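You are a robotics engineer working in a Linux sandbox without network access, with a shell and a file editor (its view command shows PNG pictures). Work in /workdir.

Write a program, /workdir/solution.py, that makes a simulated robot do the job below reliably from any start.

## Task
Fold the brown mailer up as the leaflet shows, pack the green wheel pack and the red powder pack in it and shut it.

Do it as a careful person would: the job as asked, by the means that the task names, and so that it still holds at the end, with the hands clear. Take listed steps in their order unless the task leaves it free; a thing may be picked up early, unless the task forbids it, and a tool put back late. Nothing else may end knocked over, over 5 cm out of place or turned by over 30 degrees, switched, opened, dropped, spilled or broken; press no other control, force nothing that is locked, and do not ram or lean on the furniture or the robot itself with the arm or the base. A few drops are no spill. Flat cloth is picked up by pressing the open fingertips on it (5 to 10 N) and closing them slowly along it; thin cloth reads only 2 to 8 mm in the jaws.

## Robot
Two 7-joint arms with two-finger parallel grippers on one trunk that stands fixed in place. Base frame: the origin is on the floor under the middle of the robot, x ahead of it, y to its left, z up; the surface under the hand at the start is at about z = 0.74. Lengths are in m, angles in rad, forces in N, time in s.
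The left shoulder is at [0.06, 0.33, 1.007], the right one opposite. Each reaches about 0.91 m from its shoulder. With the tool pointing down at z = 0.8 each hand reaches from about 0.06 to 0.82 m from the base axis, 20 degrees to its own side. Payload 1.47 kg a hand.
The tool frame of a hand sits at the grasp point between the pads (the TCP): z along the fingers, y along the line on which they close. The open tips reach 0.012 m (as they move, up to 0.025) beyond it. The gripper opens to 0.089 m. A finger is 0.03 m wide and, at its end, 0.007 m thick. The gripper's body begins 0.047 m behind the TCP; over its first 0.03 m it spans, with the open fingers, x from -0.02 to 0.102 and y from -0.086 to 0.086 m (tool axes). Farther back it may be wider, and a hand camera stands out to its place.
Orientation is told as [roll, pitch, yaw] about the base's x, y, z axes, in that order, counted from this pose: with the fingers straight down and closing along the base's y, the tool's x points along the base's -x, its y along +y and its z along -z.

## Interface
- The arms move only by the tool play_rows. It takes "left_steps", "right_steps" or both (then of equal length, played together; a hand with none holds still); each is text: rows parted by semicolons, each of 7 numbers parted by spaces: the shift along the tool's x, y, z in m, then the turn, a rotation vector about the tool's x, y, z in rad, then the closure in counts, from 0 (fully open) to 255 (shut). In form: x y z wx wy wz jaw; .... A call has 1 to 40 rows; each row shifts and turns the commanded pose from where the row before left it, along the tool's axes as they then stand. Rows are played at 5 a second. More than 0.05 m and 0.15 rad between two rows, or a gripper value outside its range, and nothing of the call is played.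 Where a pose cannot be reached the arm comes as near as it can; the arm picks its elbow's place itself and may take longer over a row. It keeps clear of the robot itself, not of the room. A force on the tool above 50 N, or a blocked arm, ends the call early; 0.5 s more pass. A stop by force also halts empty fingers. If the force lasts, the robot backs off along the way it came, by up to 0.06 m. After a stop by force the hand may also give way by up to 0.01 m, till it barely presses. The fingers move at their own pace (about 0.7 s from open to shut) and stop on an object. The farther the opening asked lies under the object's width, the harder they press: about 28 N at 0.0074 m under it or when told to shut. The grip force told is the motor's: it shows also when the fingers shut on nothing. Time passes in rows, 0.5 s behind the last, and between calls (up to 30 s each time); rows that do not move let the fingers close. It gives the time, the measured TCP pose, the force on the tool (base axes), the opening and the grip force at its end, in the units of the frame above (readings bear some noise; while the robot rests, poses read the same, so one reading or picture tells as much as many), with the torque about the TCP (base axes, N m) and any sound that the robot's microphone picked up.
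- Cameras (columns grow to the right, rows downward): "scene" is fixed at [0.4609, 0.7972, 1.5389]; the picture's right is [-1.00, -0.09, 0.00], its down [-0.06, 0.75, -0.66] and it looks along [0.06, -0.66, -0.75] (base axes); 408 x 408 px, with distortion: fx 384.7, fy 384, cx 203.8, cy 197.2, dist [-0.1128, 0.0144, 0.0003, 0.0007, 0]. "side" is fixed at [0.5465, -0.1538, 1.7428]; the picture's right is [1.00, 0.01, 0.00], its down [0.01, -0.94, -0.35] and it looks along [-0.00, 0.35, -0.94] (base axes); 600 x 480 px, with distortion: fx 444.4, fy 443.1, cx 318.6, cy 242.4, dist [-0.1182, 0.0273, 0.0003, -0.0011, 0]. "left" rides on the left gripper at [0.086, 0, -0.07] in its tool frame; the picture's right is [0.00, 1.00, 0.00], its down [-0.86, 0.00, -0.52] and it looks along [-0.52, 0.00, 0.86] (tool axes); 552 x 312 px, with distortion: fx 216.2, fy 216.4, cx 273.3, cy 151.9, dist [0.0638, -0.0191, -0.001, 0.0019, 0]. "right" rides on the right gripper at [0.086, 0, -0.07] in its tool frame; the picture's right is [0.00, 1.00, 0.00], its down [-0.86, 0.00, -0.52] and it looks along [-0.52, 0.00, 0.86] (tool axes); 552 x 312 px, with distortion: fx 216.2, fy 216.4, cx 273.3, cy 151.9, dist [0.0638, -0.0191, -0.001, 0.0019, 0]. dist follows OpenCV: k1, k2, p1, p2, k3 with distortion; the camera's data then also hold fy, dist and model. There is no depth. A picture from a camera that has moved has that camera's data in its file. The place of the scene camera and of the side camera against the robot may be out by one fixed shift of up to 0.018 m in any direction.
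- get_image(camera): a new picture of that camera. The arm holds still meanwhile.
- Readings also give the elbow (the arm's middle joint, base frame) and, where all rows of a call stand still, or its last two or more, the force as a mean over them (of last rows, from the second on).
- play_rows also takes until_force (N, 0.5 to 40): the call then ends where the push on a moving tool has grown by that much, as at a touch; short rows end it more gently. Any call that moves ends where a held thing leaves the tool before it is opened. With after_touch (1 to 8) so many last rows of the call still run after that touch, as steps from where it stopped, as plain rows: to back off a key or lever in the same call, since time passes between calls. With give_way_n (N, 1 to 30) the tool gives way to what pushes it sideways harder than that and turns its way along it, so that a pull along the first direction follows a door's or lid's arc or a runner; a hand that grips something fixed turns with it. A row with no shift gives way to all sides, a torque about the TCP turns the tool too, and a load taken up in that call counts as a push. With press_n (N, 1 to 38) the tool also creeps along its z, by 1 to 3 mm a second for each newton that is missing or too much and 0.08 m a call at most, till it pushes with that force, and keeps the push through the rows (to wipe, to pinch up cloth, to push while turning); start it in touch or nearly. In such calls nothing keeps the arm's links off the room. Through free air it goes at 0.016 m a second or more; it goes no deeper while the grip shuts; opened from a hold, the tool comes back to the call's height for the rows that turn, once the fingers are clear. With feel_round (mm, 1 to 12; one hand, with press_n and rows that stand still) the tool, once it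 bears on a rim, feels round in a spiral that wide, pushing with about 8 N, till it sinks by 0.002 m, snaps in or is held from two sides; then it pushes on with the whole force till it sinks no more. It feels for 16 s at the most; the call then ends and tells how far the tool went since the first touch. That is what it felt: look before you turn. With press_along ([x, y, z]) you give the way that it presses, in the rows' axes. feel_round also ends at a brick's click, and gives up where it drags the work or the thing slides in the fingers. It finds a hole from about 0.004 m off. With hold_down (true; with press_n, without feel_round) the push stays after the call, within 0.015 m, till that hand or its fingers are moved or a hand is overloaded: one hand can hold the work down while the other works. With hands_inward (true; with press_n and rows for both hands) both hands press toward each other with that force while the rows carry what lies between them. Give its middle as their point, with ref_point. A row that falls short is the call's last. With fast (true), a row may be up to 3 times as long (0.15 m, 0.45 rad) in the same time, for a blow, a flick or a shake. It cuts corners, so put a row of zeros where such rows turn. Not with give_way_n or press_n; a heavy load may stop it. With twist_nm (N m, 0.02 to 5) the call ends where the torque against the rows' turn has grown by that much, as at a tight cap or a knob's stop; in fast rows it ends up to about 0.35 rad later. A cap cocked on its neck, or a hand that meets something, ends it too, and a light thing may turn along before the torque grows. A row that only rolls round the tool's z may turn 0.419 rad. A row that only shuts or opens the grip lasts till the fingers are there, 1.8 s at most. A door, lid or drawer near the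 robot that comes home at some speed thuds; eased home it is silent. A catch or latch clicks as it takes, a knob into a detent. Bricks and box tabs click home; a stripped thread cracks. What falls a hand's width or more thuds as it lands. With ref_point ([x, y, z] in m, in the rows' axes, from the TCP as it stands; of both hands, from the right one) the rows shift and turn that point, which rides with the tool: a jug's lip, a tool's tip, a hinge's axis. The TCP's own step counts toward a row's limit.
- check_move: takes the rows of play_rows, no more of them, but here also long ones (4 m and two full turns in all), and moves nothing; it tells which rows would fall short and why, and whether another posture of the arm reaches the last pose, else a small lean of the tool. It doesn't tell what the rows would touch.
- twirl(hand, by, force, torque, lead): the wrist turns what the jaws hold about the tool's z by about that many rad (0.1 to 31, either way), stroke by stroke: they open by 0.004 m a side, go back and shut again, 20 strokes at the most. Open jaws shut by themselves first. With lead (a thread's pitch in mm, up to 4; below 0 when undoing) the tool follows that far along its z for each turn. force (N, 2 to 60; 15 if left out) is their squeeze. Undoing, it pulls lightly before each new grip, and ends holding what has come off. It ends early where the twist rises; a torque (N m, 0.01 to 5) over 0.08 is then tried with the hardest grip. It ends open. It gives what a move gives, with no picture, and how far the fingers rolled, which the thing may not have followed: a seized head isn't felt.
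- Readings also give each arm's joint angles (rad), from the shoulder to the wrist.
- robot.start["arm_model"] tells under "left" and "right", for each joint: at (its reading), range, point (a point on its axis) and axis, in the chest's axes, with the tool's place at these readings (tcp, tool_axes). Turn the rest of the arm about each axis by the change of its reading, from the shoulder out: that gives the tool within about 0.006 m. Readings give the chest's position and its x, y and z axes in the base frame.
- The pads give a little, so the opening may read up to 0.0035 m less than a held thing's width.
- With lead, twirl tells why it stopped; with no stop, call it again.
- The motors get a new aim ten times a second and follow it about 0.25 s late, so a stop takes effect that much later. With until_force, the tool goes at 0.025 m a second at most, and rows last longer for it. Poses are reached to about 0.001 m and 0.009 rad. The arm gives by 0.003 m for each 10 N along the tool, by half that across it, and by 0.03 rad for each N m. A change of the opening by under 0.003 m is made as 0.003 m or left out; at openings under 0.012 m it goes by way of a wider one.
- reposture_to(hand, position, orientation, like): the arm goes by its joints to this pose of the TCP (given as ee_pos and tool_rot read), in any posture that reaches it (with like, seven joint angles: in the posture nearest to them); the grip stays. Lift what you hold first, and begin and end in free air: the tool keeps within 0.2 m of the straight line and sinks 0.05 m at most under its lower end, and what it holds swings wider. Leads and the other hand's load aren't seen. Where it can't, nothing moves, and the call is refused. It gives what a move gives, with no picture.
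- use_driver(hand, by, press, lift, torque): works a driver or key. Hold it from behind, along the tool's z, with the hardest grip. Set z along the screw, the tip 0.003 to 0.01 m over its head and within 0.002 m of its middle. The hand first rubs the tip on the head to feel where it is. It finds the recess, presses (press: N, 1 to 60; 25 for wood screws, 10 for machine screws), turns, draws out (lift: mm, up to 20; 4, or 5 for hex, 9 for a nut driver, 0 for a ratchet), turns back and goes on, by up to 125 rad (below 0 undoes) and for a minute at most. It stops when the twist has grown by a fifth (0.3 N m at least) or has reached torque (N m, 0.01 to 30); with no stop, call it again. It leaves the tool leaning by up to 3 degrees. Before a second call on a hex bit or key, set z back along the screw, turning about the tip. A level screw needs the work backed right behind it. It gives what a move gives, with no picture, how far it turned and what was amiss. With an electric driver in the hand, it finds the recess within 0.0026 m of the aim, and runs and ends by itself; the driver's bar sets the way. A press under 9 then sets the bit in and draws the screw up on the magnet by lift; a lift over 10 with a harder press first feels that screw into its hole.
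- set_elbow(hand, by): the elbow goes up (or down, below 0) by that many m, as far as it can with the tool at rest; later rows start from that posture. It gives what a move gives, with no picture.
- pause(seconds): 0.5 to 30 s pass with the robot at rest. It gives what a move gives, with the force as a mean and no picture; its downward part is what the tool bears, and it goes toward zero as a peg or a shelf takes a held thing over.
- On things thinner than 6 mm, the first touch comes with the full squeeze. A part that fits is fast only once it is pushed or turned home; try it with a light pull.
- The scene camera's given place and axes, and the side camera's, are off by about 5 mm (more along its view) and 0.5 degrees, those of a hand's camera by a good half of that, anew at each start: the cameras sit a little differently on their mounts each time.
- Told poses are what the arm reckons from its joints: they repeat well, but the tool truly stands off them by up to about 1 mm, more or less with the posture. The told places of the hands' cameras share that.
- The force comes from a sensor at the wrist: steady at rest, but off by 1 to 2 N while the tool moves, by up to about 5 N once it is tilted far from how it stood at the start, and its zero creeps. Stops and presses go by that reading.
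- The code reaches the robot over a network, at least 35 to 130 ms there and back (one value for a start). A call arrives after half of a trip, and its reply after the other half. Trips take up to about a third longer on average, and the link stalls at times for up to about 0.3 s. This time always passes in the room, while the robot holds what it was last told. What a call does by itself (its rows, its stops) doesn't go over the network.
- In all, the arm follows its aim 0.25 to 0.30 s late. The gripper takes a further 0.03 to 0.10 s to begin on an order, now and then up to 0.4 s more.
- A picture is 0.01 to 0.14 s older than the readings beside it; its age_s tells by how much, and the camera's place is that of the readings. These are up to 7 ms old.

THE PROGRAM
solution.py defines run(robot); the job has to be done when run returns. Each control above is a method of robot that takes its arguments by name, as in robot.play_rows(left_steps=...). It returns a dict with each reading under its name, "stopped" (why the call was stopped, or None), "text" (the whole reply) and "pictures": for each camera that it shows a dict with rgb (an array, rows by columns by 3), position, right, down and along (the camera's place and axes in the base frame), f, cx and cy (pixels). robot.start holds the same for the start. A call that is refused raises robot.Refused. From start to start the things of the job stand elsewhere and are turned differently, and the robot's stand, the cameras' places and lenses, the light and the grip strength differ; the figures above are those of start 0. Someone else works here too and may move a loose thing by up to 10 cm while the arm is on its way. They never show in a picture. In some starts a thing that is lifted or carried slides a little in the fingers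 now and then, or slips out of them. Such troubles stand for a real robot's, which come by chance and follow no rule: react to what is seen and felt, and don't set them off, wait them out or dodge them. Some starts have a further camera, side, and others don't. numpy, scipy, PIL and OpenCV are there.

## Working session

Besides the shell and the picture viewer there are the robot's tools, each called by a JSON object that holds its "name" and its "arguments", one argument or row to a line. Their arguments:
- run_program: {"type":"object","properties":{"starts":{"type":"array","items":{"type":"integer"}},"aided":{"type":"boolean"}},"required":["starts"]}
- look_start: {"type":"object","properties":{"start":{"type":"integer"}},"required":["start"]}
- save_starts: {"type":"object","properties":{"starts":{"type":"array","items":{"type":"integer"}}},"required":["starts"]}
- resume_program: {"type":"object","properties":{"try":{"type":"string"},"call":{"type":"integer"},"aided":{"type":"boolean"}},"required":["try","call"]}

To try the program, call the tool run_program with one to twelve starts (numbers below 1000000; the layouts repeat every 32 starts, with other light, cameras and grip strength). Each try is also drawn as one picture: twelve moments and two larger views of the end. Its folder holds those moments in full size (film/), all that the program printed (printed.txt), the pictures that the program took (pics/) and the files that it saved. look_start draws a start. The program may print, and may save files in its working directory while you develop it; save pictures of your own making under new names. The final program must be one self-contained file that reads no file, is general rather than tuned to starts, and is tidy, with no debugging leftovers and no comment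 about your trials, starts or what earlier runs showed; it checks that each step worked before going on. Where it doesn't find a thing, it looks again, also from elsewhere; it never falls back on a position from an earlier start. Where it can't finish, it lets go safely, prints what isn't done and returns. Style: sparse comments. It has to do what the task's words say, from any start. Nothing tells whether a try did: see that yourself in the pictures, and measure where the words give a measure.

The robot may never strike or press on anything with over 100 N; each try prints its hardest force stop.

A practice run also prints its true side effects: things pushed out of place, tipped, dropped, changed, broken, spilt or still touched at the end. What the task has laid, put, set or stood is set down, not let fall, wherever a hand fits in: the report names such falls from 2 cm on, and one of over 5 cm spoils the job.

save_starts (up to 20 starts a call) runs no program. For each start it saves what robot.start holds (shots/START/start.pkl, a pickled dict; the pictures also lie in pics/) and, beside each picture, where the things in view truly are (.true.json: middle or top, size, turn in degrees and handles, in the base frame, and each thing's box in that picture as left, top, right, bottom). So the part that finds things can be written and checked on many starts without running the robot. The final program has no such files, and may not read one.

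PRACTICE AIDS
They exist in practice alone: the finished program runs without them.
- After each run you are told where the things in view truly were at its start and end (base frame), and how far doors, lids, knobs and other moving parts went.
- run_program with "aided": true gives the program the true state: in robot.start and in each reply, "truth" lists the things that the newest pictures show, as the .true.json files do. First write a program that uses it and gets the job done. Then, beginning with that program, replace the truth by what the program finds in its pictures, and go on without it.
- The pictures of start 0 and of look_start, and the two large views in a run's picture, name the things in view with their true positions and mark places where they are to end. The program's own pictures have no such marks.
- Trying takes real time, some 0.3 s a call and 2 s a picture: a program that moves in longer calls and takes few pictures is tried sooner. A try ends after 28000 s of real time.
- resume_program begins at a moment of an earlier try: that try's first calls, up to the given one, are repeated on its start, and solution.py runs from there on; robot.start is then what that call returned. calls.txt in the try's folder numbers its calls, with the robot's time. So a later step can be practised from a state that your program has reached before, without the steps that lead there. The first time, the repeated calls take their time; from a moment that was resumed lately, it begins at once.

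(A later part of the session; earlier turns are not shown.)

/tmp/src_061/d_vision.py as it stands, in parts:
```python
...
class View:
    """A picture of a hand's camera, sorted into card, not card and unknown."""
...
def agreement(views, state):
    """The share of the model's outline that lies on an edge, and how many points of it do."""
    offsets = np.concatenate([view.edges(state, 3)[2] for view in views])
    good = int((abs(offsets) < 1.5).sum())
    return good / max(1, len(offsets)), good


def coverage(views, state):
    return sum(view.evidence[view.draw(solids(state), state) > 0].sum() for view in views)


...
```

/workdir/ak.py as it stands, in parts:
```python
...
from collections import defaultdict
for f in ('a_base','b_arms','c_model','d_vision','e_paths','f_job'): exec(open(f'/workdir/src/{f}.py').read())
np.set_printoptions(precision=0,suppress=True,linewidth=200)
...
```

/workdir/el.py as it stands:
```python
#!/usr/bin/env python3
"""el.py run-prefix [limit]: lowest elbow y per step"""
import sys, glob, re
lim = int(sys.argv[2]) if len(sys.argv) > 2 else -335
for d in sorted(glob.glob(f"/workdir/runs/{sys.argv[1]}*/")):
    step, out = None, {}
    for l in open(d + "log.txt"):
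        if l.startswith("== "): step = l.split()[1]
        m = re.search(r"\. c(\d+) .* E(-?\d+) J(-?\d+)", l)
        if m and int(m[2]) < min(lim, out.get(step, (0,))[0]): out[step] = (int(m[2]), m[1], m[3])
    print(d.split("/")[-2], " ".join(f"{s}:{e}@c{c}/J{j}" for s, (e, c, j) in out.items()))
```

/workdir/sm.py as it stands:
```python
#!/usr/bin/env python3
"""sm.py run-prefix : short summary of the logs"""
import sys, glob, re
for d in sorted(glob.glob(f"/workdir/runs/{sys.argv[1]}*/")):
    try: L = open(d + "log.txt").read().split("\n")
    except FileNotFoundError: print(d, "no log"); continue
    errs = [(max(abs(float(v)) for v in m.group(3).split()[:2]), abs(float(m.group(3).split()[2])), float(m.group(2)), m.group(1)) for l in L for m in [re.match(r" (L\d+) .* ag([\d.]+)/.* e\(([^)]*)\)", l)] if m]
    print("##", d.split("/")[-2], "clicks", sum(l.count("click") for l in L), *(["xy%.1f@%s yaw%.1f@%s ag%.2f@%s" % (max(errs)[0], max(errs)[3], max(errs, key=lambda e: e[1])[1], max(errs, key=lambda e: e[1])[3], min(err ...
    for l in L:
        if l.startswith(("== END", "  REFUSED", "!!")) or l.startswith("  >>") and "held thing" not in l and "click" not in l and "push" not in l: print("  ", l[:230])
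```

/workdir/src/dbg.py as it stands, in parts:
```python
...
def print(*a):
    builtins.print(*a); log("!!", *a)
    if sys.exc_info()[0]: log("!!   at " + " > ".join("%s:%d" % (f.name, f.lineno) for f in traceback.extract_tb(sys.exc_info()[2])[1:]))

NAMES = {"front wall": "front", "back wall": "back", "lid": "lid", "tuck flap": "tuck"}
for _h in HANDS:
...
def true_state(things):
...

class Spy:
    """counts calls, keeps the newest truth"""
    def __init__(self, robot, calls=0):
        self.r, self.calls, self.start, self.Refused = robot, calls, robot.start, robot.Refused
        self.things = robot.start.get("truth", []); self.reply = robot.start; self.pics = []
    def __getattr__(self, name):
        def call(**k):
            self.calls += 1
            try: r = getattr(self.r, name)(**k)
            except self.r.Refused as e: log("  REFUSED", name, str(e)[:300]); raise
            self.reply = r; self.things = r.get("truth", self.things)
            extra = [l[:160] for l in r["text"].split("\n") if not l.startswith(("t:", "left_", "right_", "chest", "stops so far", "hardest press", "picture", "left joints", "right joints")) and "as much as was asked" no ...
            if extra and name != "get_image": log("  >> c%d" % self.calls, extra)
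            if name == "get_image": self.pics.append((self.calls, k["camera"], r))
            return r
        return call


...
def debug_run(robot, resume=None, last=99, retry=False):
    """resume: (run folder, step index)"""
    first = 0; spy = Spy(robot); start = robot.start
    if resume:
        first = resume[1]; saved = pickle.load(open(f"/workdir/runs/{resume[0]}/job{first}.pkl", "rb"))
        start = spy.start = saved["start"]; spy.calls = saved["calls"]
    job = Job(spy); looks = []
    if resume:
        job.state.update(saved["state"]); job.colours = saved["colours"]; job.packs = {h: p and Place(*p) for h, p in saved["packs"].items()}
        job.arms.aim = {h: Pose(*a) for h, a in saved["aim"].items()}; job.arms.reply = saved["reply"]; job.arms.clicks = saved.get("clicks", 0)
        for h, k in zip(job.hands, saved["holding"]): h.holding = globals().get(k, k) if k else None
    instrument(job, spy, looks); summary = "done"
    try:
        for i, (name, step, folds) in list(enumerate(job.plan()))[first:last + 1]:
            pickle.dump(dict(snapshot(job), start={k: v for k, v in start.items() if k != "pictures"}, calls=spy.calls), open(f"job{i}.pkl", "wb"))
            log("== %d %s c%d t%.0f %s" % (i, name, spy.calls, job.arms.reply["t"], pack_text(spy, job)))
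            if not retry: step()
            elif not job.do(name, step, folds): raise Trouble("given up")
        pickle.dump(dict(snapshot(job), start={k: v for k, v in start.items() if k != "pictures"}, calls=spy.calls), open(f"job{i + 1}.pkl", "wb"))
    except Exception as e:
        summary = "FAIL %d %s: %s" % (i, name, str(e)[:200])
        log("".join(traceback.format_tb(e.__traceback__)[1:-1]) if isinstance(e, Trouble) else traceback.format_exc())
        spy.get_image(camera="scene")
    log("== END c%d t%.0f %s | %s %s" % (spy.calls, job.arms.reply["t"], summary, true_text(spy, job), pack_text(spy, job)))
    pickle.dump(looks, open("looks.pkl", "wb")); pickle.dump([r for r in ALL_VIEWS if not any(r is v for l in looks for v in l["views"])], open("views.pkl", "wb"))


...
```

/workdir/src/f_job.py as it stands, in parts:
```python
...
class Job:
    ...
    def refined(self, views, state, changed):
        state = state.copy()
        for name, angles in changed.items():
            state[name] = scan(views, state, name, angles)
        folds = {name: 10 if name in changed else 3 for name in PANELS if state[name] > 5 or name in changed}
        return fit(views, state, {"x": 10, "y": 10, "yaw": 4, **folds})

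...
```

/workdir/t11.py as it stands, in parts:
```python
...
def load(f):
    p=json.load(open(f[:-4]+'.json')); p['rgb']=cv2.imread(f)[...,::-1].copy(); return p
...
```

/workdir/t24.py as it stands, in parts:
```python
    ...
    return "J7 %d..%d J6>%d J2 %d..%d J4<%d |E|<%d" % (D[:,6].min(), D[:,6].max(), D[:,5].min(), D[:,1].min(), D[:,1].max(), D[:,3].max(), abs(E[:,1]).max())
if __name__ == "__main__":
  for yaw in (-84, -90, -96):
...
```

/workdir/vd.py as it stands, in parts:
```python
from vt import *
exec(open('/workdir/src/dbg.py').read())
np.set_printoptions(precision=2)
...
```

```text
truly, parts that move: brown mailer left front ear turns from 90 (shut) to 0 (open) degrees: -0 at the start, -0 to 140.2 on the way, 89.5 at the end; brown mailer front wall turns from 90 (shut) to 0 (open) degrees: 0 at the start, 0 to 134.1 on the way, 90.4 at the end; brown mailer left wall top turns from 90 (shut) to 0 (open) degrees: 0 at the start, -0.5 to 83.4 on the way, 83.4 at the end; brown mailer left inner wall turns from 90 (shut) to 0 (open) degrees: 0 at the start, 0 to 109.1 on the way, 95.9 at the end; brown mailer left outer wall turns from 90 (shut) to 0 (open) degrees: -0 at the start, -0 to 90.4 on the way, 89.6 at the end; brown mailer right front ear turns from 90 (shut) to 0 (open) degrees: -0 at the start, -0.1 to 143.7 on the way, 89.5 at the end; brown mailer left back ear turns from 90 (shut) to 0 (open) degrees: 0 at the start, -1.7 to 141.2 on the way, 89.5 at the end; brown mailer back wall turns from 90 (shut) to 0 (open) degrees: -0 at the start, -0 to 90.9 on the way, 89.8 at the end

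start 17: the program ran to its end; ended at 827 s after 340 calls; force stops 0; side effects: none; picture: runs/078_start17/film.png
truly, at the start (base frame, m): brown mailer middle [0.545, 0.072, 0.741], turned -84.0 degrees; green wheel pack middle [0.649, 0.382, 0.75], turned 95.0 degrees; brown mailer inside top [0.549, 0.073, 0.743], turned -84.0 degrees; red powder pack middle [0.618, -0.227, 0.749], turned -120.0 degrees; brown mailer right inner wall middle [0.563, -0.111, 0.741], turned to 0.0 degrees (shut 90.0, open 0.0); brown mailer right wall top middle [0.56, -0.077, 0.741], turned to 0.0 degrees (shut 90.0, open 0.0); brown mailer right front ear middle [0.472, -0.039, 0.741], turned to -0.0 degrees (shut 90.0, open 0.0); brown mailer right outer wall middle [0.557, -0.042, 0.741], turned to -0.0 degrees (shut 90.0, open 0.0); brown mailer right back ear middle [0.639, -0.023, 0.741], turned to 0.0 degrees (shut 90.0, open 0.0); brown mailer front wall middle [0.461, 0.064, 0.741], turned to 0.0 degrees (shut 90.0, open 0.0); brown mailer right lid wing middle [0.724, -0.006, 0.741], turned to 0.0 degrees (shut 90.0, open 0.0); brown mailer back wall middle [0.631, 0.081, 0.741], turned to -0.0 degrees (shut 90.0, open 0.0); brown mailer lid middle [0.714, 0.089, 0.741], turned to -0.0 degrees (shut 90.0, open 0.0); brown mailer left front ear middle [0.452, 0.167, 0.741], turned to -0.0 degrees (shut 90.0, open 0.0); brown mailer left outer wall middle [0.534, 0.187, 0.741], turned to -0.0 degrees (shut 90.0, open 0.0)
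truly, at the end (base frame, m): brown mailer middle [0.572, -0.001, 0.741], turned -91.0 degrees; green wheel pack middle [0.576, 0.032, 0.753], turned -178.0 degrees; brown mailer inside top [0.576, -0.001, 0.743], turned -91.0 degrees; red powder pack middle [0.571, -0.037, 0.752], turned 175.0 degrees; brown mailer right wall top middle [0.57, -0.081, 0.805], turned to 84.2 degrees (shut 90.0, open 0.0); brown mailer left wall top middle [0.574, 0.079, 0.805], turned to 84.6 degrees (shut 90.0, open 0.0); brown mailer right lid wing middle [0.572, -0.072, 0.78], turned to 92.8 degrees (shut 90.0, open 0.0); brown mailer right outer wall middle [0.57, -0.084, 0.773], turned to 89.6 degrees (shut 90.0, open 0.0); brown mailer right inner wall middle [0.57, -0.077, 0.774], turned to 95.1 degrees (shut 90.0, open 0.0); brown mailer right front ear middle [0.54, -0.08, 0.772], turned to 89.5 degrees (shut 90.0, open 0.0); brown mailer right back ear middle [0.6, -0.082, 0.772], turned to 89.5 degrees (shut 90.0, open 0.0); brown mailer left lid wing middle [0.575, 0.07, 0.78], turned to 92.2 degrees (shut 90.0, open 0.0); brown mailer left outer wall middle [0.574, 0.083, 0.773], turned to 89.6 degrees (shut 90.0, open 0.0); brown mailer left inner wall middle [0.574, 0.076, 0.774], turned to 94.7 degrees (shut 90.0, open 0.0); brown mailer lid middle [0.573, -0.001, 0.803], turned to 91.5 degrees (shut 90.0, open 0.0); brown mailer left front ear middle [0.544, 0.08, 0.772], turned to 89.5 degrees (shut 90.0, open 0.0)
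truly, parts that move: brown mailer right inner wall turns from 90 (shut) to 0 (open) degrees: 0 at the start, 0 to 107.2 on the way, 95.1 at the end; brown mailer right wall top turns from 90 (shut) to 0 (open) degrees: 0 at the start, 0 to 84.2 on the way, 84.2 at the end; brown mailer right front ear turns from 90 (shut) to 0 (open) degrees: -0 at the start, -0 to 143.6 on the way, 89.5 at the end; brown mailer right outer wall turns from 90 (shut) to 0 (open) degrees: -0 at the start, -0 to 90.4 on the way, 89.6 at the end; brown mailer right back ear turns from 90 (shut) to 0 (open) degrees: 0 at the start, -1.4 to 144.7 on the way, 89.5 at the end; brown mailer front wall turns from 90 (shut) to 0 (open) degrees: 0 at the start, -0.1 to 131.7 on the way, 90.3 at the end; brown mailer right lid wing turns from 90 (shut) to 0 (open) degrees: 0 at the start, -0.6 to 155.9 on the way, 92.8 at the end; brown mailer back wall turns from 90 (shut) to 0 (open) degrees: -0 at the start, -0 to 91 on the way, 90.2 at the end
Could not roll the right side: the front stands at 91 degrees.
```

```bash
cd /workdir; ./sm.py 078; ./el.py 078 -345
```

```text
## 078_start0 clicks 4 xy2.2@L12 yaw0.8@L4 ag0.76@L15
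   == END c334 t824 done | e(0.0 -1.5 0.4) B91 L92 lfe90 lw92 lo90 lt87 li92 rfe90 rbe90 rw91 ro90 rt85 ri94 g[-31.4   0.7  13. ] y-85 r[37.6 -0.8 12. ] y-92
## 078_start10 clicks 4 xy1.5@L35 yaw0.4@L31 ag0.79@L1
   !! Could not roll the right side: the front stands at 91 degrees.
   !!   at roll_right_wall:1227 > hold_ears:1171 > check:910
   == END c339 t810 done | e(-0.2 -0.2 -0.0) B90 L92 lfe90 lw92 lo90 lt86 li94 rfe90 rbe90 rw93 ro90 rt84 ri95 g[-32.5   0.3  13. ] y94 r[36.5  1.5 12. ] y87
## 078_start11 clicks 4 xy2.2@L15 yaw0.9@L40 ag0.58@L5
   == END c350 t824 done | e(0.7 -0.9 0.0) B91 L91 lfe90 lw92 lo90 lt86 li93 rfe90 rbe90 rw93 ro90 rt85 ri95 g[-33.8   3.   13. ] y93 r[34.3  2.9 12. ] y87
## 078_start12 clicks 4 xy4.5@L6 yaw0.9@L39 ag0.76@L6
   == END c344 t844 done | e(0.9 0.7 0.1) B90 L92 lfe90 lw93 lo90 lt87 li92 rfe90 rbe90 rw92 ro90 rt83 ri96 g[-32.2   0.5  13. ] y94 r[36.7  1.6 12. ] y-91
## 078_start13 clicks 4 xy1.9@L4 yaw0.7@L33 ag0.84@L13
   == END c340 t823 done | e(0.1 0.5 -0.1) B90 L91 lfe90 lw92 lo90 lt84 li95 rfe90 rbe90 rw93 ro90 rt85 ri94 g[-32.2   3.7  13. ] y93 r[35.9  0.3 12. ] y-95
## 078_start14 clicks 4 xy1.6@L29 yaw0.7@L51 ag0.75@L4
   !! Could not roll the right side: the front stands at 91 degrees.
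   !!   at roll_right_wall:1227 > hold_ears:1171 > check:910
   !! Could not roll the right side: the front stands at 91 degrees.
   !!   at roll_right_wall:1227 > hold_ears:1171 > check:910
   !! Could not roll the right side: the front stands at 91 degrees.
   !!   at roll_right_wall:1227 > hold_ears:1171 > check:910
   == END c382 t880 done | e(0.6 -0.8 0.2) B90 L91 T89 lfe90 lbe90 lw92 lo90 lt86 li93 rfe90 rw93 ro90 rt85 ri94 g[-33.6   2.5  13. ] y93 r[35.4  1.2 12. ] y87
## 078_start15 clicks 4 xy2.3@L11 yaw0.7@L41 ag0.70@L6
   == END c330 t818 done | e(-1.7 0.5 -0.1) B90 L91 lfe90 lw91 lo90 lt83 li96 rfe90 rbe90 rw94 ro90 rt85 ri95 g[-31.9   3.4  13. ] y-87 r[37.1  2.5 12. ] y-94
## 078_start17 clicks 4 xy1.8@L7 yaw0.6@L38 ag0.70@L4
   !! Could not roll the right side: the front stands at 91 degrees.
   !!   at roll_right_wall:1227 > hold_ears:1171 > check:910
   == END c340 t827 done | e(-1.0 0.1 -0.4) B91 L92 lfe90 lw92 lo90 lt85 li95 rfe90 rbe90 rw93 ro90 rt84 ri95 g[-32.1   3.   13. ] y-86 r[37.  -0.1 12. ] y-93
## 078_start2 clicks 4 xy2.1@L22 yaw0.8@L41 ag0.62@L1
   == END c346 t827 done | e(-0.8 -0.5 0.0) B91 L91 lfe90 lw92 lo90 lt86 li93 rfe90 rbe90 rw93 ro90 rt83 ri96 g[-31.5   2.5  13. ] y-86 r[36.5 -1.5 12. ] y-92
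## 078_start7 clicks 4 xy2.0@L9 yaw1.0@L41 ag0.74@L4
   !! Could not shut the lid: the lid stands at 81 degrees.
   !!   at shut_lid:1416 > check:910
   == END c339 t813 done | e(1.5 1.3 -0.5) B90 L92 lfe90 lw93 lo90 lt86 li93 rfe90 rbe90 rw94 ro90 rt84 ri95 g[-31.6  -0.6  13. ] y-85 r[36.4  2.4 12. ] y89
## 078_start8 clicks 4 xy1.8@L12 yaw0.8@L39 ag0.72@L4
   == END c320 t800 done | e(0.5 -0.4 0.1) B90 L90 lfe90 lw92 lo90 lt86 li93 rfe90 rbe90 rw92 ro90 rt82 ri97 g[-30.5   0.5  13. ] y95 r[36.5  2.3 12. ] y88
## 078_start9 clicks 4 xy2.0@L12 yaw0.9@L41 ag0.78@L1
   !! Could not roll the right side: the front stands at 91 degrees.
   !!   at roll_right_wall:1227 > hold_ears:1171 > check:910
   == END c355 t826 done | e(1.1 0.6 0.1) B91 L90 lfe90 lw93 lo90 lt86 li94 rfe90 rbe90 rw91 ro90 rt82 ri97 g[-31.9   2.8  13. ] y94 r[36.2  1.9 12. ] y87
078_start0 11:-353@c223/J59
078_start10 11:-391@c236/J19
078_start11 11:-348@c245/J42
078_start12 
078_start13 
078_start14 
078_start15 
078_start17 
078_start2 
078_start7 
078_start8 
078_start9 
```

```bash
cd /workdir; cp -r src src_078; cat > ears.py <<'EOF'
#!/usr/bin/env python3
import sys, glob, re
for d in sorted(glob.glob(f"/workdir/runs/{sys.argv[1]}*/")):
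    t = open(d + "log.txt").read()
    if "== 8 " not in t: continue
    t = t[t.index("== 8 "):]; t = t[:t.index("== 9 ")] if "== 9 " in t else t
    out = []; done = False
    for l in t.split("\n"):
        m = re.match(r" L\d+ .*\| F(\d+)(/\d+)? B(\d+)(/\d+)?", l)
        if m and not done: out.append("[%s%s %s%s]" % tuple(g or "" for g in m.groups()))
        m = re.match(r"   \. c\d+ t\d+ n(\d+) .*?l\[ *(\S+) +(\S+) +(\S+?) *\] F\[.* (\S+?) *\] w[23]\.\d r\[ *(\S+).*\| .*?\)(.*)", l)
        if m and not done:
            fb = re.findall(r"\b[FB](\d+)", m[7]); out.append("n%s z%s f%s %s" % (m[1], m[4], m[5], "/".join(fb)))
            if int(m[1]) > 30: done = True
        if l.startswith("!! C"): out.append("FAIL\n     ")
    print(d.split("_")[-1][:-1], " ".join(out))
EOF
chmod +x ears.py; ./ears.py 078
```

```text
start0 [76 74/74] n4 z18.6 f-0.8 75/74 n12 z12.6 f10.9 82/80 [83/82 80/80] n5 z7.8 f4.3 88/86 [89/88 86/86] n1 z7.9 f1.2 88/86 n1 z7.7 f3. 88/86 n36 z7.5 f2.6 88/86
start10 [77 73/74] n4 z18.9 f-0.1 76/73 n12 z10.7 f8.5 85/82 [85/85 82/82] n5 z6.5 f4.8 90/88 [91/90 87/88] n1 z6.5 f2.3 90/88 FAIL
      n1 z6.2 f2.3 90/88 [80 78/78] [80 78/78] n4 z15. f0. 79/78 n12 z11.9 f9.1 83/82 [83/83 81/82] n5 z7.2 f3.1 88/87 [89/88 87/87] n1 z7. f3.4 88/87 n1 z7. f2.3 88/87 n36 z6.8 f2.5 89/88
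start11 [76 74/74] n4 z18.8 f0. 74/74 n12 z14.1 f14. 80/79 [81/80 79/79] n5 z8.5 f6.7 87/86 [88/87 85/86] n1 z8.5 f2. 87/86 n1 z8.5 f3.9 87/86 n36 z8.3 f3.2 87/86
start12 [77 71/73] n4 z19.8 f-0.2 76/73 n12 z12.9 f11.5 83/81 [83/83 80/81] n5 z7.6 f5.3 89/87 [90/89 86/87] n1 z7.5 f1.6 89/87 n1 z7.4 f3.5 89/87 n36 z7.2 f3.1 89/88
start13 [76 76/75] n4 z18.5 f0.4 75/75 n12 z12.3 f11. 83/81 [84/83 82/81] n5 z6.6 f4.7 89/88 [90/89 89/88] n1 z6.6 f3.3 89/88 n1 z6.5 f4.3 89/88 n36 z6.5 f3.4 90/88
start14 [78 74/74] n4 z18.3 f2.4 76/74 n12 z11. f9.4 84/82 [85/84 82/82] n5 z5.9 f4.3 90/89 [91/90 89/89] n1 z5.9 f4.1 90/89 FAIL
      n1 z5.9 f3.9 90/89 [81 78/78] [81 78/78] n4 z14.3 f0. 80/78 n12 z11.1 f9.3 84/82 [84/84 81/82] n5 z6. f3.5 90/88 [91/90 88/88] n1 z6. f3.5 90/88 FAIL
      n1 z6. f3.3 90/88 [81 78/78] [81 78/78] n4 z14.8 f0.3 79/78 n12 z11.3 f9.6 84/82 [85/84 81/82] n5 z5.8 f4.1 90/88 [91/90 88/88] n1 z5.8 f4. 90/88 FAIL
      n1 z5.8 f3.8 90/88 [81 78/79] [81 78/79] n4 z15.3 f-0.3 79/78 n12 z11.2 f9.5 84/82 [85/84 82/82] n5 z6.5 f4.5 90/88 [90/90 87/88] n1 z6.6 f2.9 90/88 n1 z6.5 f5.2 90/88 n36 z6.1 f3.7 90/88
start15 [78 73/74] n4 z18. f0.1 77/74 n12 z11.2 f9.1 83/81 [84/83 80/81] n5 z6.6 f3.9 89/87 [90/89 86/87] n1 z6.6 f2.9 89/87 n1 z6.4 f2.8 89/87 n36 z6.2 f2.9 89/87
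start17 [76 73/73] n4 z19.3 f0.9 75/74 n12 z11.6 f10.4 84/82 [85/84 81/82] n5 z6.8 f5. 90/87 [91/90 87/87] n1 z6.8 f3.5 90/87 FAIL
      n1 z6.8 f3.9 90/87 [79 78/79] [79 78/79] n4 z15.8 f1.5 78/78 n12 z11.8 f10.3 83/82 [84/83 82/82] n5 z7.5 f5. 88/87 [89/88 87/87] n1 z7.5 f3. 88/87 n1 z7.5 f3.5 88/87 n36 z7.3 f3.3 88/88
start2 [76 72/72] n4 z19.4 f-0.2 74/72 n12 z13.1 f12.8 82/79 [83/82 79/79] n5 z6.8 f5.5 89/86 [90/89 86/86] n1 z6.8 f4.2 89/86 n1 z6.8 f5.8 89/86 n36 z6.5 f3.4 90/87
start7 [77 72/73] n4 z19. f-0.1 76/72 n12 z13.3 f12.8 81/79 [82/81 78/79] n5 z7.7 f5.8 88/86 [89/88 85/86] n1 z8. f3. 88/86 n1 z8. f4. 88/86 n36 z7.6 f4.4 88/86
start8 [78 73/74] n4 z18.6 f-0.2 77/74 n12 z13.3 f11. 82/80 [82/82 79/80] n5 z7.7 f5.9 88/87 [89/88 86/87] n1 z7.7 f2.1 88/87 n1 z7.5 f3.5 89/87 n36 z7.4 f3.3 89/87
start9 [77 72/72] n4 z19.4 f-0.2 76/72 n12 z14.8 f14.5 80/77 [80/80 77/77] n5 z9.1 f7.8 86/84 [87/86 84/84] n5 z6.2 f6.1 90/88 [91/90 87/88] n1 z6.2 f1.9 90/88 FAIL
      n1 z6. f2.4 90/88 [80 78/79] [80 78/79] n4 z15.3 f-0.4 79/78 n12 z13. f13.8 82/80 [82/82 80/80] n5 z7.7 f6.5 88/87 [89/88 86/87] n1 z7.7 f2.3 88/87 n1 z7.9 f4.5 88/87 n36 z7.5 f3.8 88/87
```

```bash
cd /workdir && awk '/^== 16 /{f=1} f' runs/078_start7/log.txt | sed -E 's/(lfe|lbe|rfe|rbe|lo|lt|li|ro|rt|ri)[0-9\/]+ ?//g; s/r\[[^]]*\] F\[[^]]*\]//; s/E-[0-9]+ J[0-9\/-]+//' | cut -c1-150; echo; awk '/^== 11 /{f=1} /^== 12/{f=0} f' runs/078_start10/log.txt | sed -E 's/\|.*//; s/l\[[^]]*\] F\[[^]]*\]//' | cut -c1-130 | head -20
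```

```text
== 16 fold the tuck c295 t702 g[-31.8  -0.7  13. ] y-86 r[36.2  1.5 12. ] y88
   . c296 t703 swing  
   . c297 t704 n2 l[129.4 -20.1 190. ] F[ 0.2  0.1 -0.2]   | e(1.6 1.3 0.1) F90 B89 lw93 rw94 
   . c298 t707 n1 STOP l[129.4 -20.1 190. ] F[0.2 0.1 0. ]   | e(1.6 1.1 -0.1) F90 B89 lw93 rw94 
   . c299 t709 n7 l[129.4 -20.5 190.3] F[0.2 0.1 0. ]   | e(2.7 -0.9 -0.8) F90 B89 lw93 rw94 
   . c300 t710 n4 l[129.4 -20.5 190.3] F[ 0.2  0.1 -0.1]   | e(2.7 -0.9 -0.8) F90 B89 lw93 rw94 
   . c301 t712 n4 l[129.4 -20.5 190.3] F[0.1 0.1 0. ]   | e(2.7 -0.9 -0.8) F90 B89 lw93 rw94 
   . c302 t713 n4 l[129.4 -20.5 190.3] F[ 0.2  0.1 -0.1]   | e(2.7 -0.9 -0.8) F90 B89 lw93 rw94 
 L41 c303 t713 l ag0.91/73 at(576 -1 -91) e(1.3 1.3 -1.0) | F91/90 B88/89 
   . c304 t719 n3 l[  8.7  94.1 219.4] F[ 0.2 -0.1 -0.3]   | e(1.3 1.3 -1.0) F90 B89 lw93 rw94 
   . c305 t730 n24 l[  8.5 -87.8  77.1] F[ 0.5 -0.2  0.7]   | e(1.6 1.4 -1.2) F90 B91 L84 T3 lw93 rw94 
   . c306 t733 n2 l[   8.4 -110.7   19.8] F[ 0.9 -3.2  0.6]   | e(1.6 1.4 -1.1) F91 B91 L87 T44 lw93 rw94 
   . c307 t741 n36 l[  7.8 -38.   74.3] F[ 0.8 -2.2  0.5]   | e(1.7 0.3 -0.3) F91 B88 L42 T126 lw93 rw94 
   . c309 t756 n4 l[   7.4 -119.8  163.5] F[ 0.3 -0.2 -0.1]   | e(1.6 -0.5 -0.0) F91 B89 L43 T74 lw93 rw94 
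   . c310 t759 n2 l[130.  -19.3 190.2] F[ 0.1 -0.3  0. ]   | e(1.6 -0.5 -0.0) F91 B89 L43 T74 lw93 rw94 
 L42 c311 t759 l ag0.93/112 at(578 -0 -91) e(1.2 1.1 -0.3) | F91/91 B90/89 L43/43 T75/74 
== 17 shut the lid c311 t759 g[-32.1  -0.8  13. ] y-86 r[36.8  2.  12. ] y88
   . c312 t762 n1 l[-10.1 -29.9 173. ] F[0.5 0.2 0.3] w61.9   | e(1.2 1.1 -0.3) F91 B89 L43 T74 lw93 rw94 
   . c313 t772 n33 l[ -9.7 -19.7 106.9] F[ 0.3 -3.1  1.9] w36.0   | e(1.2 1.1 -0.3) F91 B89 L53 T118 lw93 rw94 
   . c314 t774 n7 l[-10.  -27.3  86.9] F[-0.2 -3.1  1.9] w36.0   | e(1.2 1.1 -0.3) F91 B89 L68 T118 lw93 rw94 
   . c315 t776 n8 l[ -9.5 -37.   90.8] F[ 0.2 -0.7  0.5] w54.1   | e(1.2 1.1 -0.3) F90 B89 L68 T104 lw93 rw94 
   . c316 t780 n14 l[ -9.8 -48.8  70.4] F[ 0.6 -0.4  2.7] w67.3   | e(1.5 1.0 -0.2) F90 B90 L92 T88 lw93 rw94 
   . c317 t782 n2 l[130.  -20.3 189.6] F[-0.3 -0.1  0. ]   | e(1.4 1.0 -0.2) F90 B90 L92 T88 lw93 rw94 
   . c318 t784 n2 l[129.6 -20.1 189. ] F[-0.1  0.2 -0.6]   | e(1.0 3.3 0.8) B90 L92 lw93 rw94 
 L43 c320 t784 lr ag0.91/193 at(576 -0 -93) e(1.4 1.5 -0.5) | F91 B91/90 L81/92 
!! Could not shut the lid: the lid stands at 81 degrees.
!!   at shut_lid:1416 > check:910
   . c321 t785 n1 l[129.4 -21.3 189.1] F[ 0.   0.1 -0.5]   | e(1.4 1.5 -0.5) B90 L92 lw93 rw94 
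   . c322 t786 n1 l[129.4 -21.3 189.1] F[ 0.   0.1 -0.6]   | e(1.4 1.5 -0.5) B90 L92 lw93 rw94 
   . c323 t787 n2 l[129.7 -21.2 189. ] F[ 0.2 -0.2 -0.1]   | e(1.4 1.5 -0.5) lw93 rw94 
   . c324 t788 n1 l[130.  -19.6 189.4] F[-0.  -0.2 -0.3]   | e(1.4 1.5 -0.5) lw93 rw94 
 L44 c326 t788 lr ag0.91/230 at(576 -0 -93) e(1.2 1.4 -0.6) | F91 B91 L80 T89 
   . c327 t790 swing  
   . c328 t791 n2 l[129.8 -19.7 189.6] F[-0.  -0.5  0. ]   | e(1.3 1.3 -0.6) F90 B90 L92 T88 lw93 rw94 
   . c329 t793 n1 STOP l[129.8 -19.7 189.6] F[ 0.1 -0.4  0. ]   | e(1.3 1.1 -0.8) F90 B90 L91 T88 lw93 rw94 
   . c330 t795 n7 l[129.6 -20.  189.9] F[ 0.1 -0.4  0.1]   | e(2.3 0.2 -0.8) F90 B90 L91 T88 lw93 rw94 
   . c331 t797 n4 l[129.7 -19.9 189.8] F[ 0.1 -0.3  0. ]   | e(2.3 0.2 -0.8) F90 B90 L91 T88 lw93 rw94 
   . c332 t798 n4 l[129.7 -19.8 189.7] F[ 0.1 -0.3  0.1]   | e(2.3 0.2 -0.8) F90 B90 L91 T88 lw93 rw94 
   . c333 t800 n4 l[129.7 -19.9 189.8] F[ 0.1 -0.4  0.1]   | e(2.3 0.2 -0.8) F90 B90 L91 T88 lw93 rw94 
   . c334 t802 n1 l[ -8.7 -28.9 174.1] F[0.8 0.3 0. ] w61.9   | e(2.3 0.2 -0.8) F90 B90 L91 T88 lw93 rw94 
   . c335 t809 n14 l[ -9.5 -48.9  70.5] F[0.8 0.3 1.1] w67.3   | e(2.4 0.2 -0.8) F90 B90 L92 T88 lw93 rw94 
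   . c336 t811 n2 l[129.5 -20.7 190.2] F[ 0.2  0.2 -0.5]   | e(2.3 0.2 -0.8) F90 B90 L92 T88 lw93 rw94 
   . c337 t813 n2 l[129.8 -19.5 189. ] F[ 0.6 -0.  -0.6]   | e(2.3 0.2 -0.8) B90 L92 lw93 rw94 
 L45 c339 t813 lr ag0.94/161 at(577 0 -93) e(1.5 1.3 -0.5) | F91 B91/90 L90/92 
== END c339 t813 done | e(1.5 1.3 -0.5) B90 L92 lw93 rw94 g[-31.6  -0.6  13. ] y-85 r[36.4  2.4 12. ] y89

== 11 pack the red powder pack c225 t536 g[-250.9  120.8   10. ] y-50 r[356.9  39.6   9. ] y132
   . c226 t538 n4  r[131.3 -23.4 178.4] F[0.3 0.3 0. ] E-308 J58/109 
 L30 c227 t538 l ag0.98/168 at(487 7 -86) e(-0.4 -0.6 0.1) 
 P c227 r e(2 -7 0) s164 true(553 -345 749 y46 t0)
   . c228 t541 n4  r[130.6 -23.1 178.4] F[ 0.3  0.4 -0.1] E-308 J58/109 
   . c229 t543 swing r[354.8 -10.5 180. ] F[0.1 0.4 0.2] E-318 J58/175
 P c230 r e(1 2 1) s481 true(553 -345 749 y46 t0)
   . c231 t547 swing r[353.9  41.  163.8] F[0.1 0.2 0.5] E-337 J45/116
   . c232 t548 n1  r[355.6  39.2  62.2] F[0.3 0.4 0.7] w80.7 E-375 J26/117 
 P c233 r e(-0 2 1) s2451 true(553 -345 749 y46 t0)
   . c234 t550 n1  r[355.3  38.3  42.8] F[0.3 0.2 0.5] w80.7 E-382 J23/117 
   . c235 t552 n1  r[355.4  38.3  14.8] F[0.  0.2 0.4] w80.7 E-390 J19/117 
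   . c236 t554 n3  r[354.1  39.8   6.8] F[0.4 0.3 0.4] w42.2 E-391 J19/117 
   . c237 t555 n1  r[353.9  39.4  36.6] F[0.2 0.4 0. ] w42.2 E-379 J23/116 
   . c238 t556 n1  r[354.   39.3  86.8] F[0.  0.1 0.1] w42.2 E-361 J32/115 
   . c239 t562 swing r[280.3 -14.8  99.2] F[-1.   0.5 -0.2] w42.2 E-318 J32/-139
 L31 c240 t562 l ag0.97/106 at(488 8 -86) e(-0.6 -0.0 0.4) 
   . c241 t565 n1  r[ 21.1 -14.5 105.1] F[-1.   0.7  0. ] w42.2 E-254 J55/-113 
   . c242 t569 n2  r[31.8  2.4 25.6] F[-1.   0.8  0. ] w42.2 E-237 J46/-107 
   . c243 t571 n1 STOP  r[32.   3.  15.2] F[-0.8  0.8  0.6] w42.2 E-234 J45/-106 
```

```bash
cd /workdir && for d in runs/078_*; do echo "$d: $(awk '/^== /{s=$2} /^  >>/ && !/click/{print s":"substr($0,6,75)}' $d/log.txt | sed 's/stopped in row//; s/the commanded.*//' | cut -c1-60 | grep -v 'push' | tr '\n' ' ')"; done; python3 - <<'EOF'
import glob,re
for d in sorted(glob.glob('/workdir/runs/078_*/')):
    last={}; out=[]
    for l in open(d+'log.txt'):
        if l.startswith('== '): step=l.split()[1]
        m=re.match(r' P c(\d+) (\w) (.*) true\((\S+) (\S+) (\S+) y(\S+) t(\S+)\)',l)
        if m:
            p=tuple(int(m[i]) for i in (4,5,7))
            if m[2] in last and max(abs(a-b) for a,b in zip(p[:2],last[m[2]][:2]))>6 and not (abs(p[0]-490)<25 and abs(p[1])<50): out.append(f"s{step} c{m[1]} {m[2]} {last[m[2]]}->{p}")
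            last[m[2]]=p
    print(d.split('_')[-1], '; '.join(out))
EOF
```

```text
runs/078_start0: 3:c94 [' 3 (left hand): the held thing left the tool; the co 17:c326 [' 34 (left hand): the held thing left the tool; the 
runs/078_start10: 3:c81 [' 3 (left hand): the held thing left the tool; the co 
runs/078_start11: 3:c107 [' 3 (left hand): the held thing left the tool; the c 
runs/078_start12: 3:c107 [' 3 (left hand): the held thing left the tool; the c 
runs/078_start13: 3:c94 [' 3 (left hand): the held thing left the tool; the co 
runs/078_start14: 3:c81 [' 3 (left hand): the held thing left the tool; the co 
runs/078_start15: 3:c94 [' 3 (left hand): the held thing left the tool; the co 
runs/078_start17: 3:c81 [' 3 (left hand): the held thing left the tool; the co 
runs/078_start2: 3:c108 [' 3 (left hand): the held thing left the tool; the c 
runs/078_start7: 3:c81 [' 3 (left hand): the held thing left the tool; the co 
runs/078_start8: 3:c81 [' 3 (left hand): the held thing left the tool; the co 
runs/078_start9: 3:c95 [' 3 (left hand): the held thing left the tool; the co 
start0/ s11 c221 r (479, -151, -91)->(469, -321, -91)
start10/ 
start11/ s11 c238 r (639, -349, -76)->(644, -424, -78)
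start12/ s12 c262 g (582, 219, -75)->(589, 302, -74)
start13/ s11 c221 r (588, -227, -167)->(612, -280, -167); s12 c258 g (536, 419, -93)->(504, 473, -89)
start14/ 
start15/ 
start17/ 
start2/ s11 c234 r (566, -211, -56)->(592, -302, -55)
start7/ 
start8/ 
start9/ s11 c246 r (556, -257, 56)->(570, -300, 55)
```

```bash
cd /workdir && cat > lt.py <<'EOF'
# offline replay of the looks that scan a fold
import sys, glob, pickle, time
from collections import defaultdict
for f in ('a_base','b_arms','c_model','d_vision','e_paths','f_job'): exec(open(f'/workdir/src/{f}.py').read())
src=open('/workdir/src/dbg.py').read(); exec(src[src.index('NAMES = {'):src.index('class Spy')])
def mk(r): return View(r['pic'], r['hand'], r['hidden'], r['colour'])
class J: refined = Job.refined
def looks(prefix):
    for d in sorted(glob.glob(f'/workdir/runs/{prefix}*/')):
        for i, l in enumerate(pickle.load(open(d+'looks.pkl','rb'))): yield d.split('_')[-1][:-1], i, l
if __name__ == '__main__':
  for d, i, l in looks('078'):
    ch = l['args'].get('changed') or {}
    if 'lid' not in ch or 'back' in ch or 'tuck' in ch: continue
    views = [mk(r) for r in l['views']]; T = true_state(l['views'][-1]['truth'])
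    s0 = defaultdict(float, l['before']); s1 = J().refined(views, s0, ch); s2 = J().refined(views, s1, ch)
    sp = J().refined(views, s0, {}); s3 = J().refined(views, sp, ch)
    print(d, i, '%.0f' % T['lid'], *('%.0f(%d)' % (s['lid'], agreement(views, s)[1]) for s in (s1, s2, sp, s3)), [int(coverage(views, defaultdict(float, {**sp, 'lid': a})) - coverage(views, sp)) for a in (60, 70, 75, 80, 85, 90, 95)])
EOF
time python3 lt.py
```

```text
start0 43 92 90(178) 90(176) 91(176) 90(176) [-754, -534, -331, -87, 0, 0, 0]
start10 47 92 90(165) 90(167) 91(165) 90(165) [-698, -495, -310, -74, 0, 0, 0]
start11 47 91 90(166) 90(170) 91(165) 90(170) [-822, -578, -361, -83, 0, 0, 0]
start12 45 92 90(162) 90(161) 91(161) 90(160) [-875, -646, -398, -100, 0, 0, 0]
start13 43 91 90(170) 90(171) 91(170) 90(171) [-688, -475, -300, -79, 0, 0, 0]
start14 55 91 90(176) 90(175) 91(171) 89(177) [-776, -547, -351, -85, 0, 0, 0]
start15 45 91 90(169) 90(170) 91(171) 90(170) [-680, -482, -303, -97, 0, 0, 0]
start17 47 92 90(172) 90(168) 91(170) 90(168) [-715, -497, -300, -80, 0, 0, 0]
start2 45 91 90(179) 90(180) 91(178) 90(181) [-850, -613, -396, -113, 0, 0, 0]
start7 43 92 81(193) 82(196) 91(162) 90(161) [-844, -571, -343, -69, 0, 0, 0]
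start7 45 92 90(161) 90(161) 91(156) 90(160) [-741, -522, -324, -66, 0, 0, 0]
start8 43 90 90(183) 90(184) 91(184) 90(184) [-863, -625, -392, -114, 0, 0, 0]
start9 48 90 90(166) 90(165) 91(167) 90(165) [-907, -632, -368, -67, 0, 0, 0]
real	0m10.073s
user	0m9.478s
sys	0m0.438s
```

```bash
cd /workdir && wc -l src/*.py
```

```text
   92 src/a_base.py
  161 src/b_arms.py
   70 src/c_model.py
  219 src/d_vision.py
  157 src/dbg.py
  198 src/e_paths.py
  717 src/f_job.py
   11 src/g_run.py
 1625 total
```

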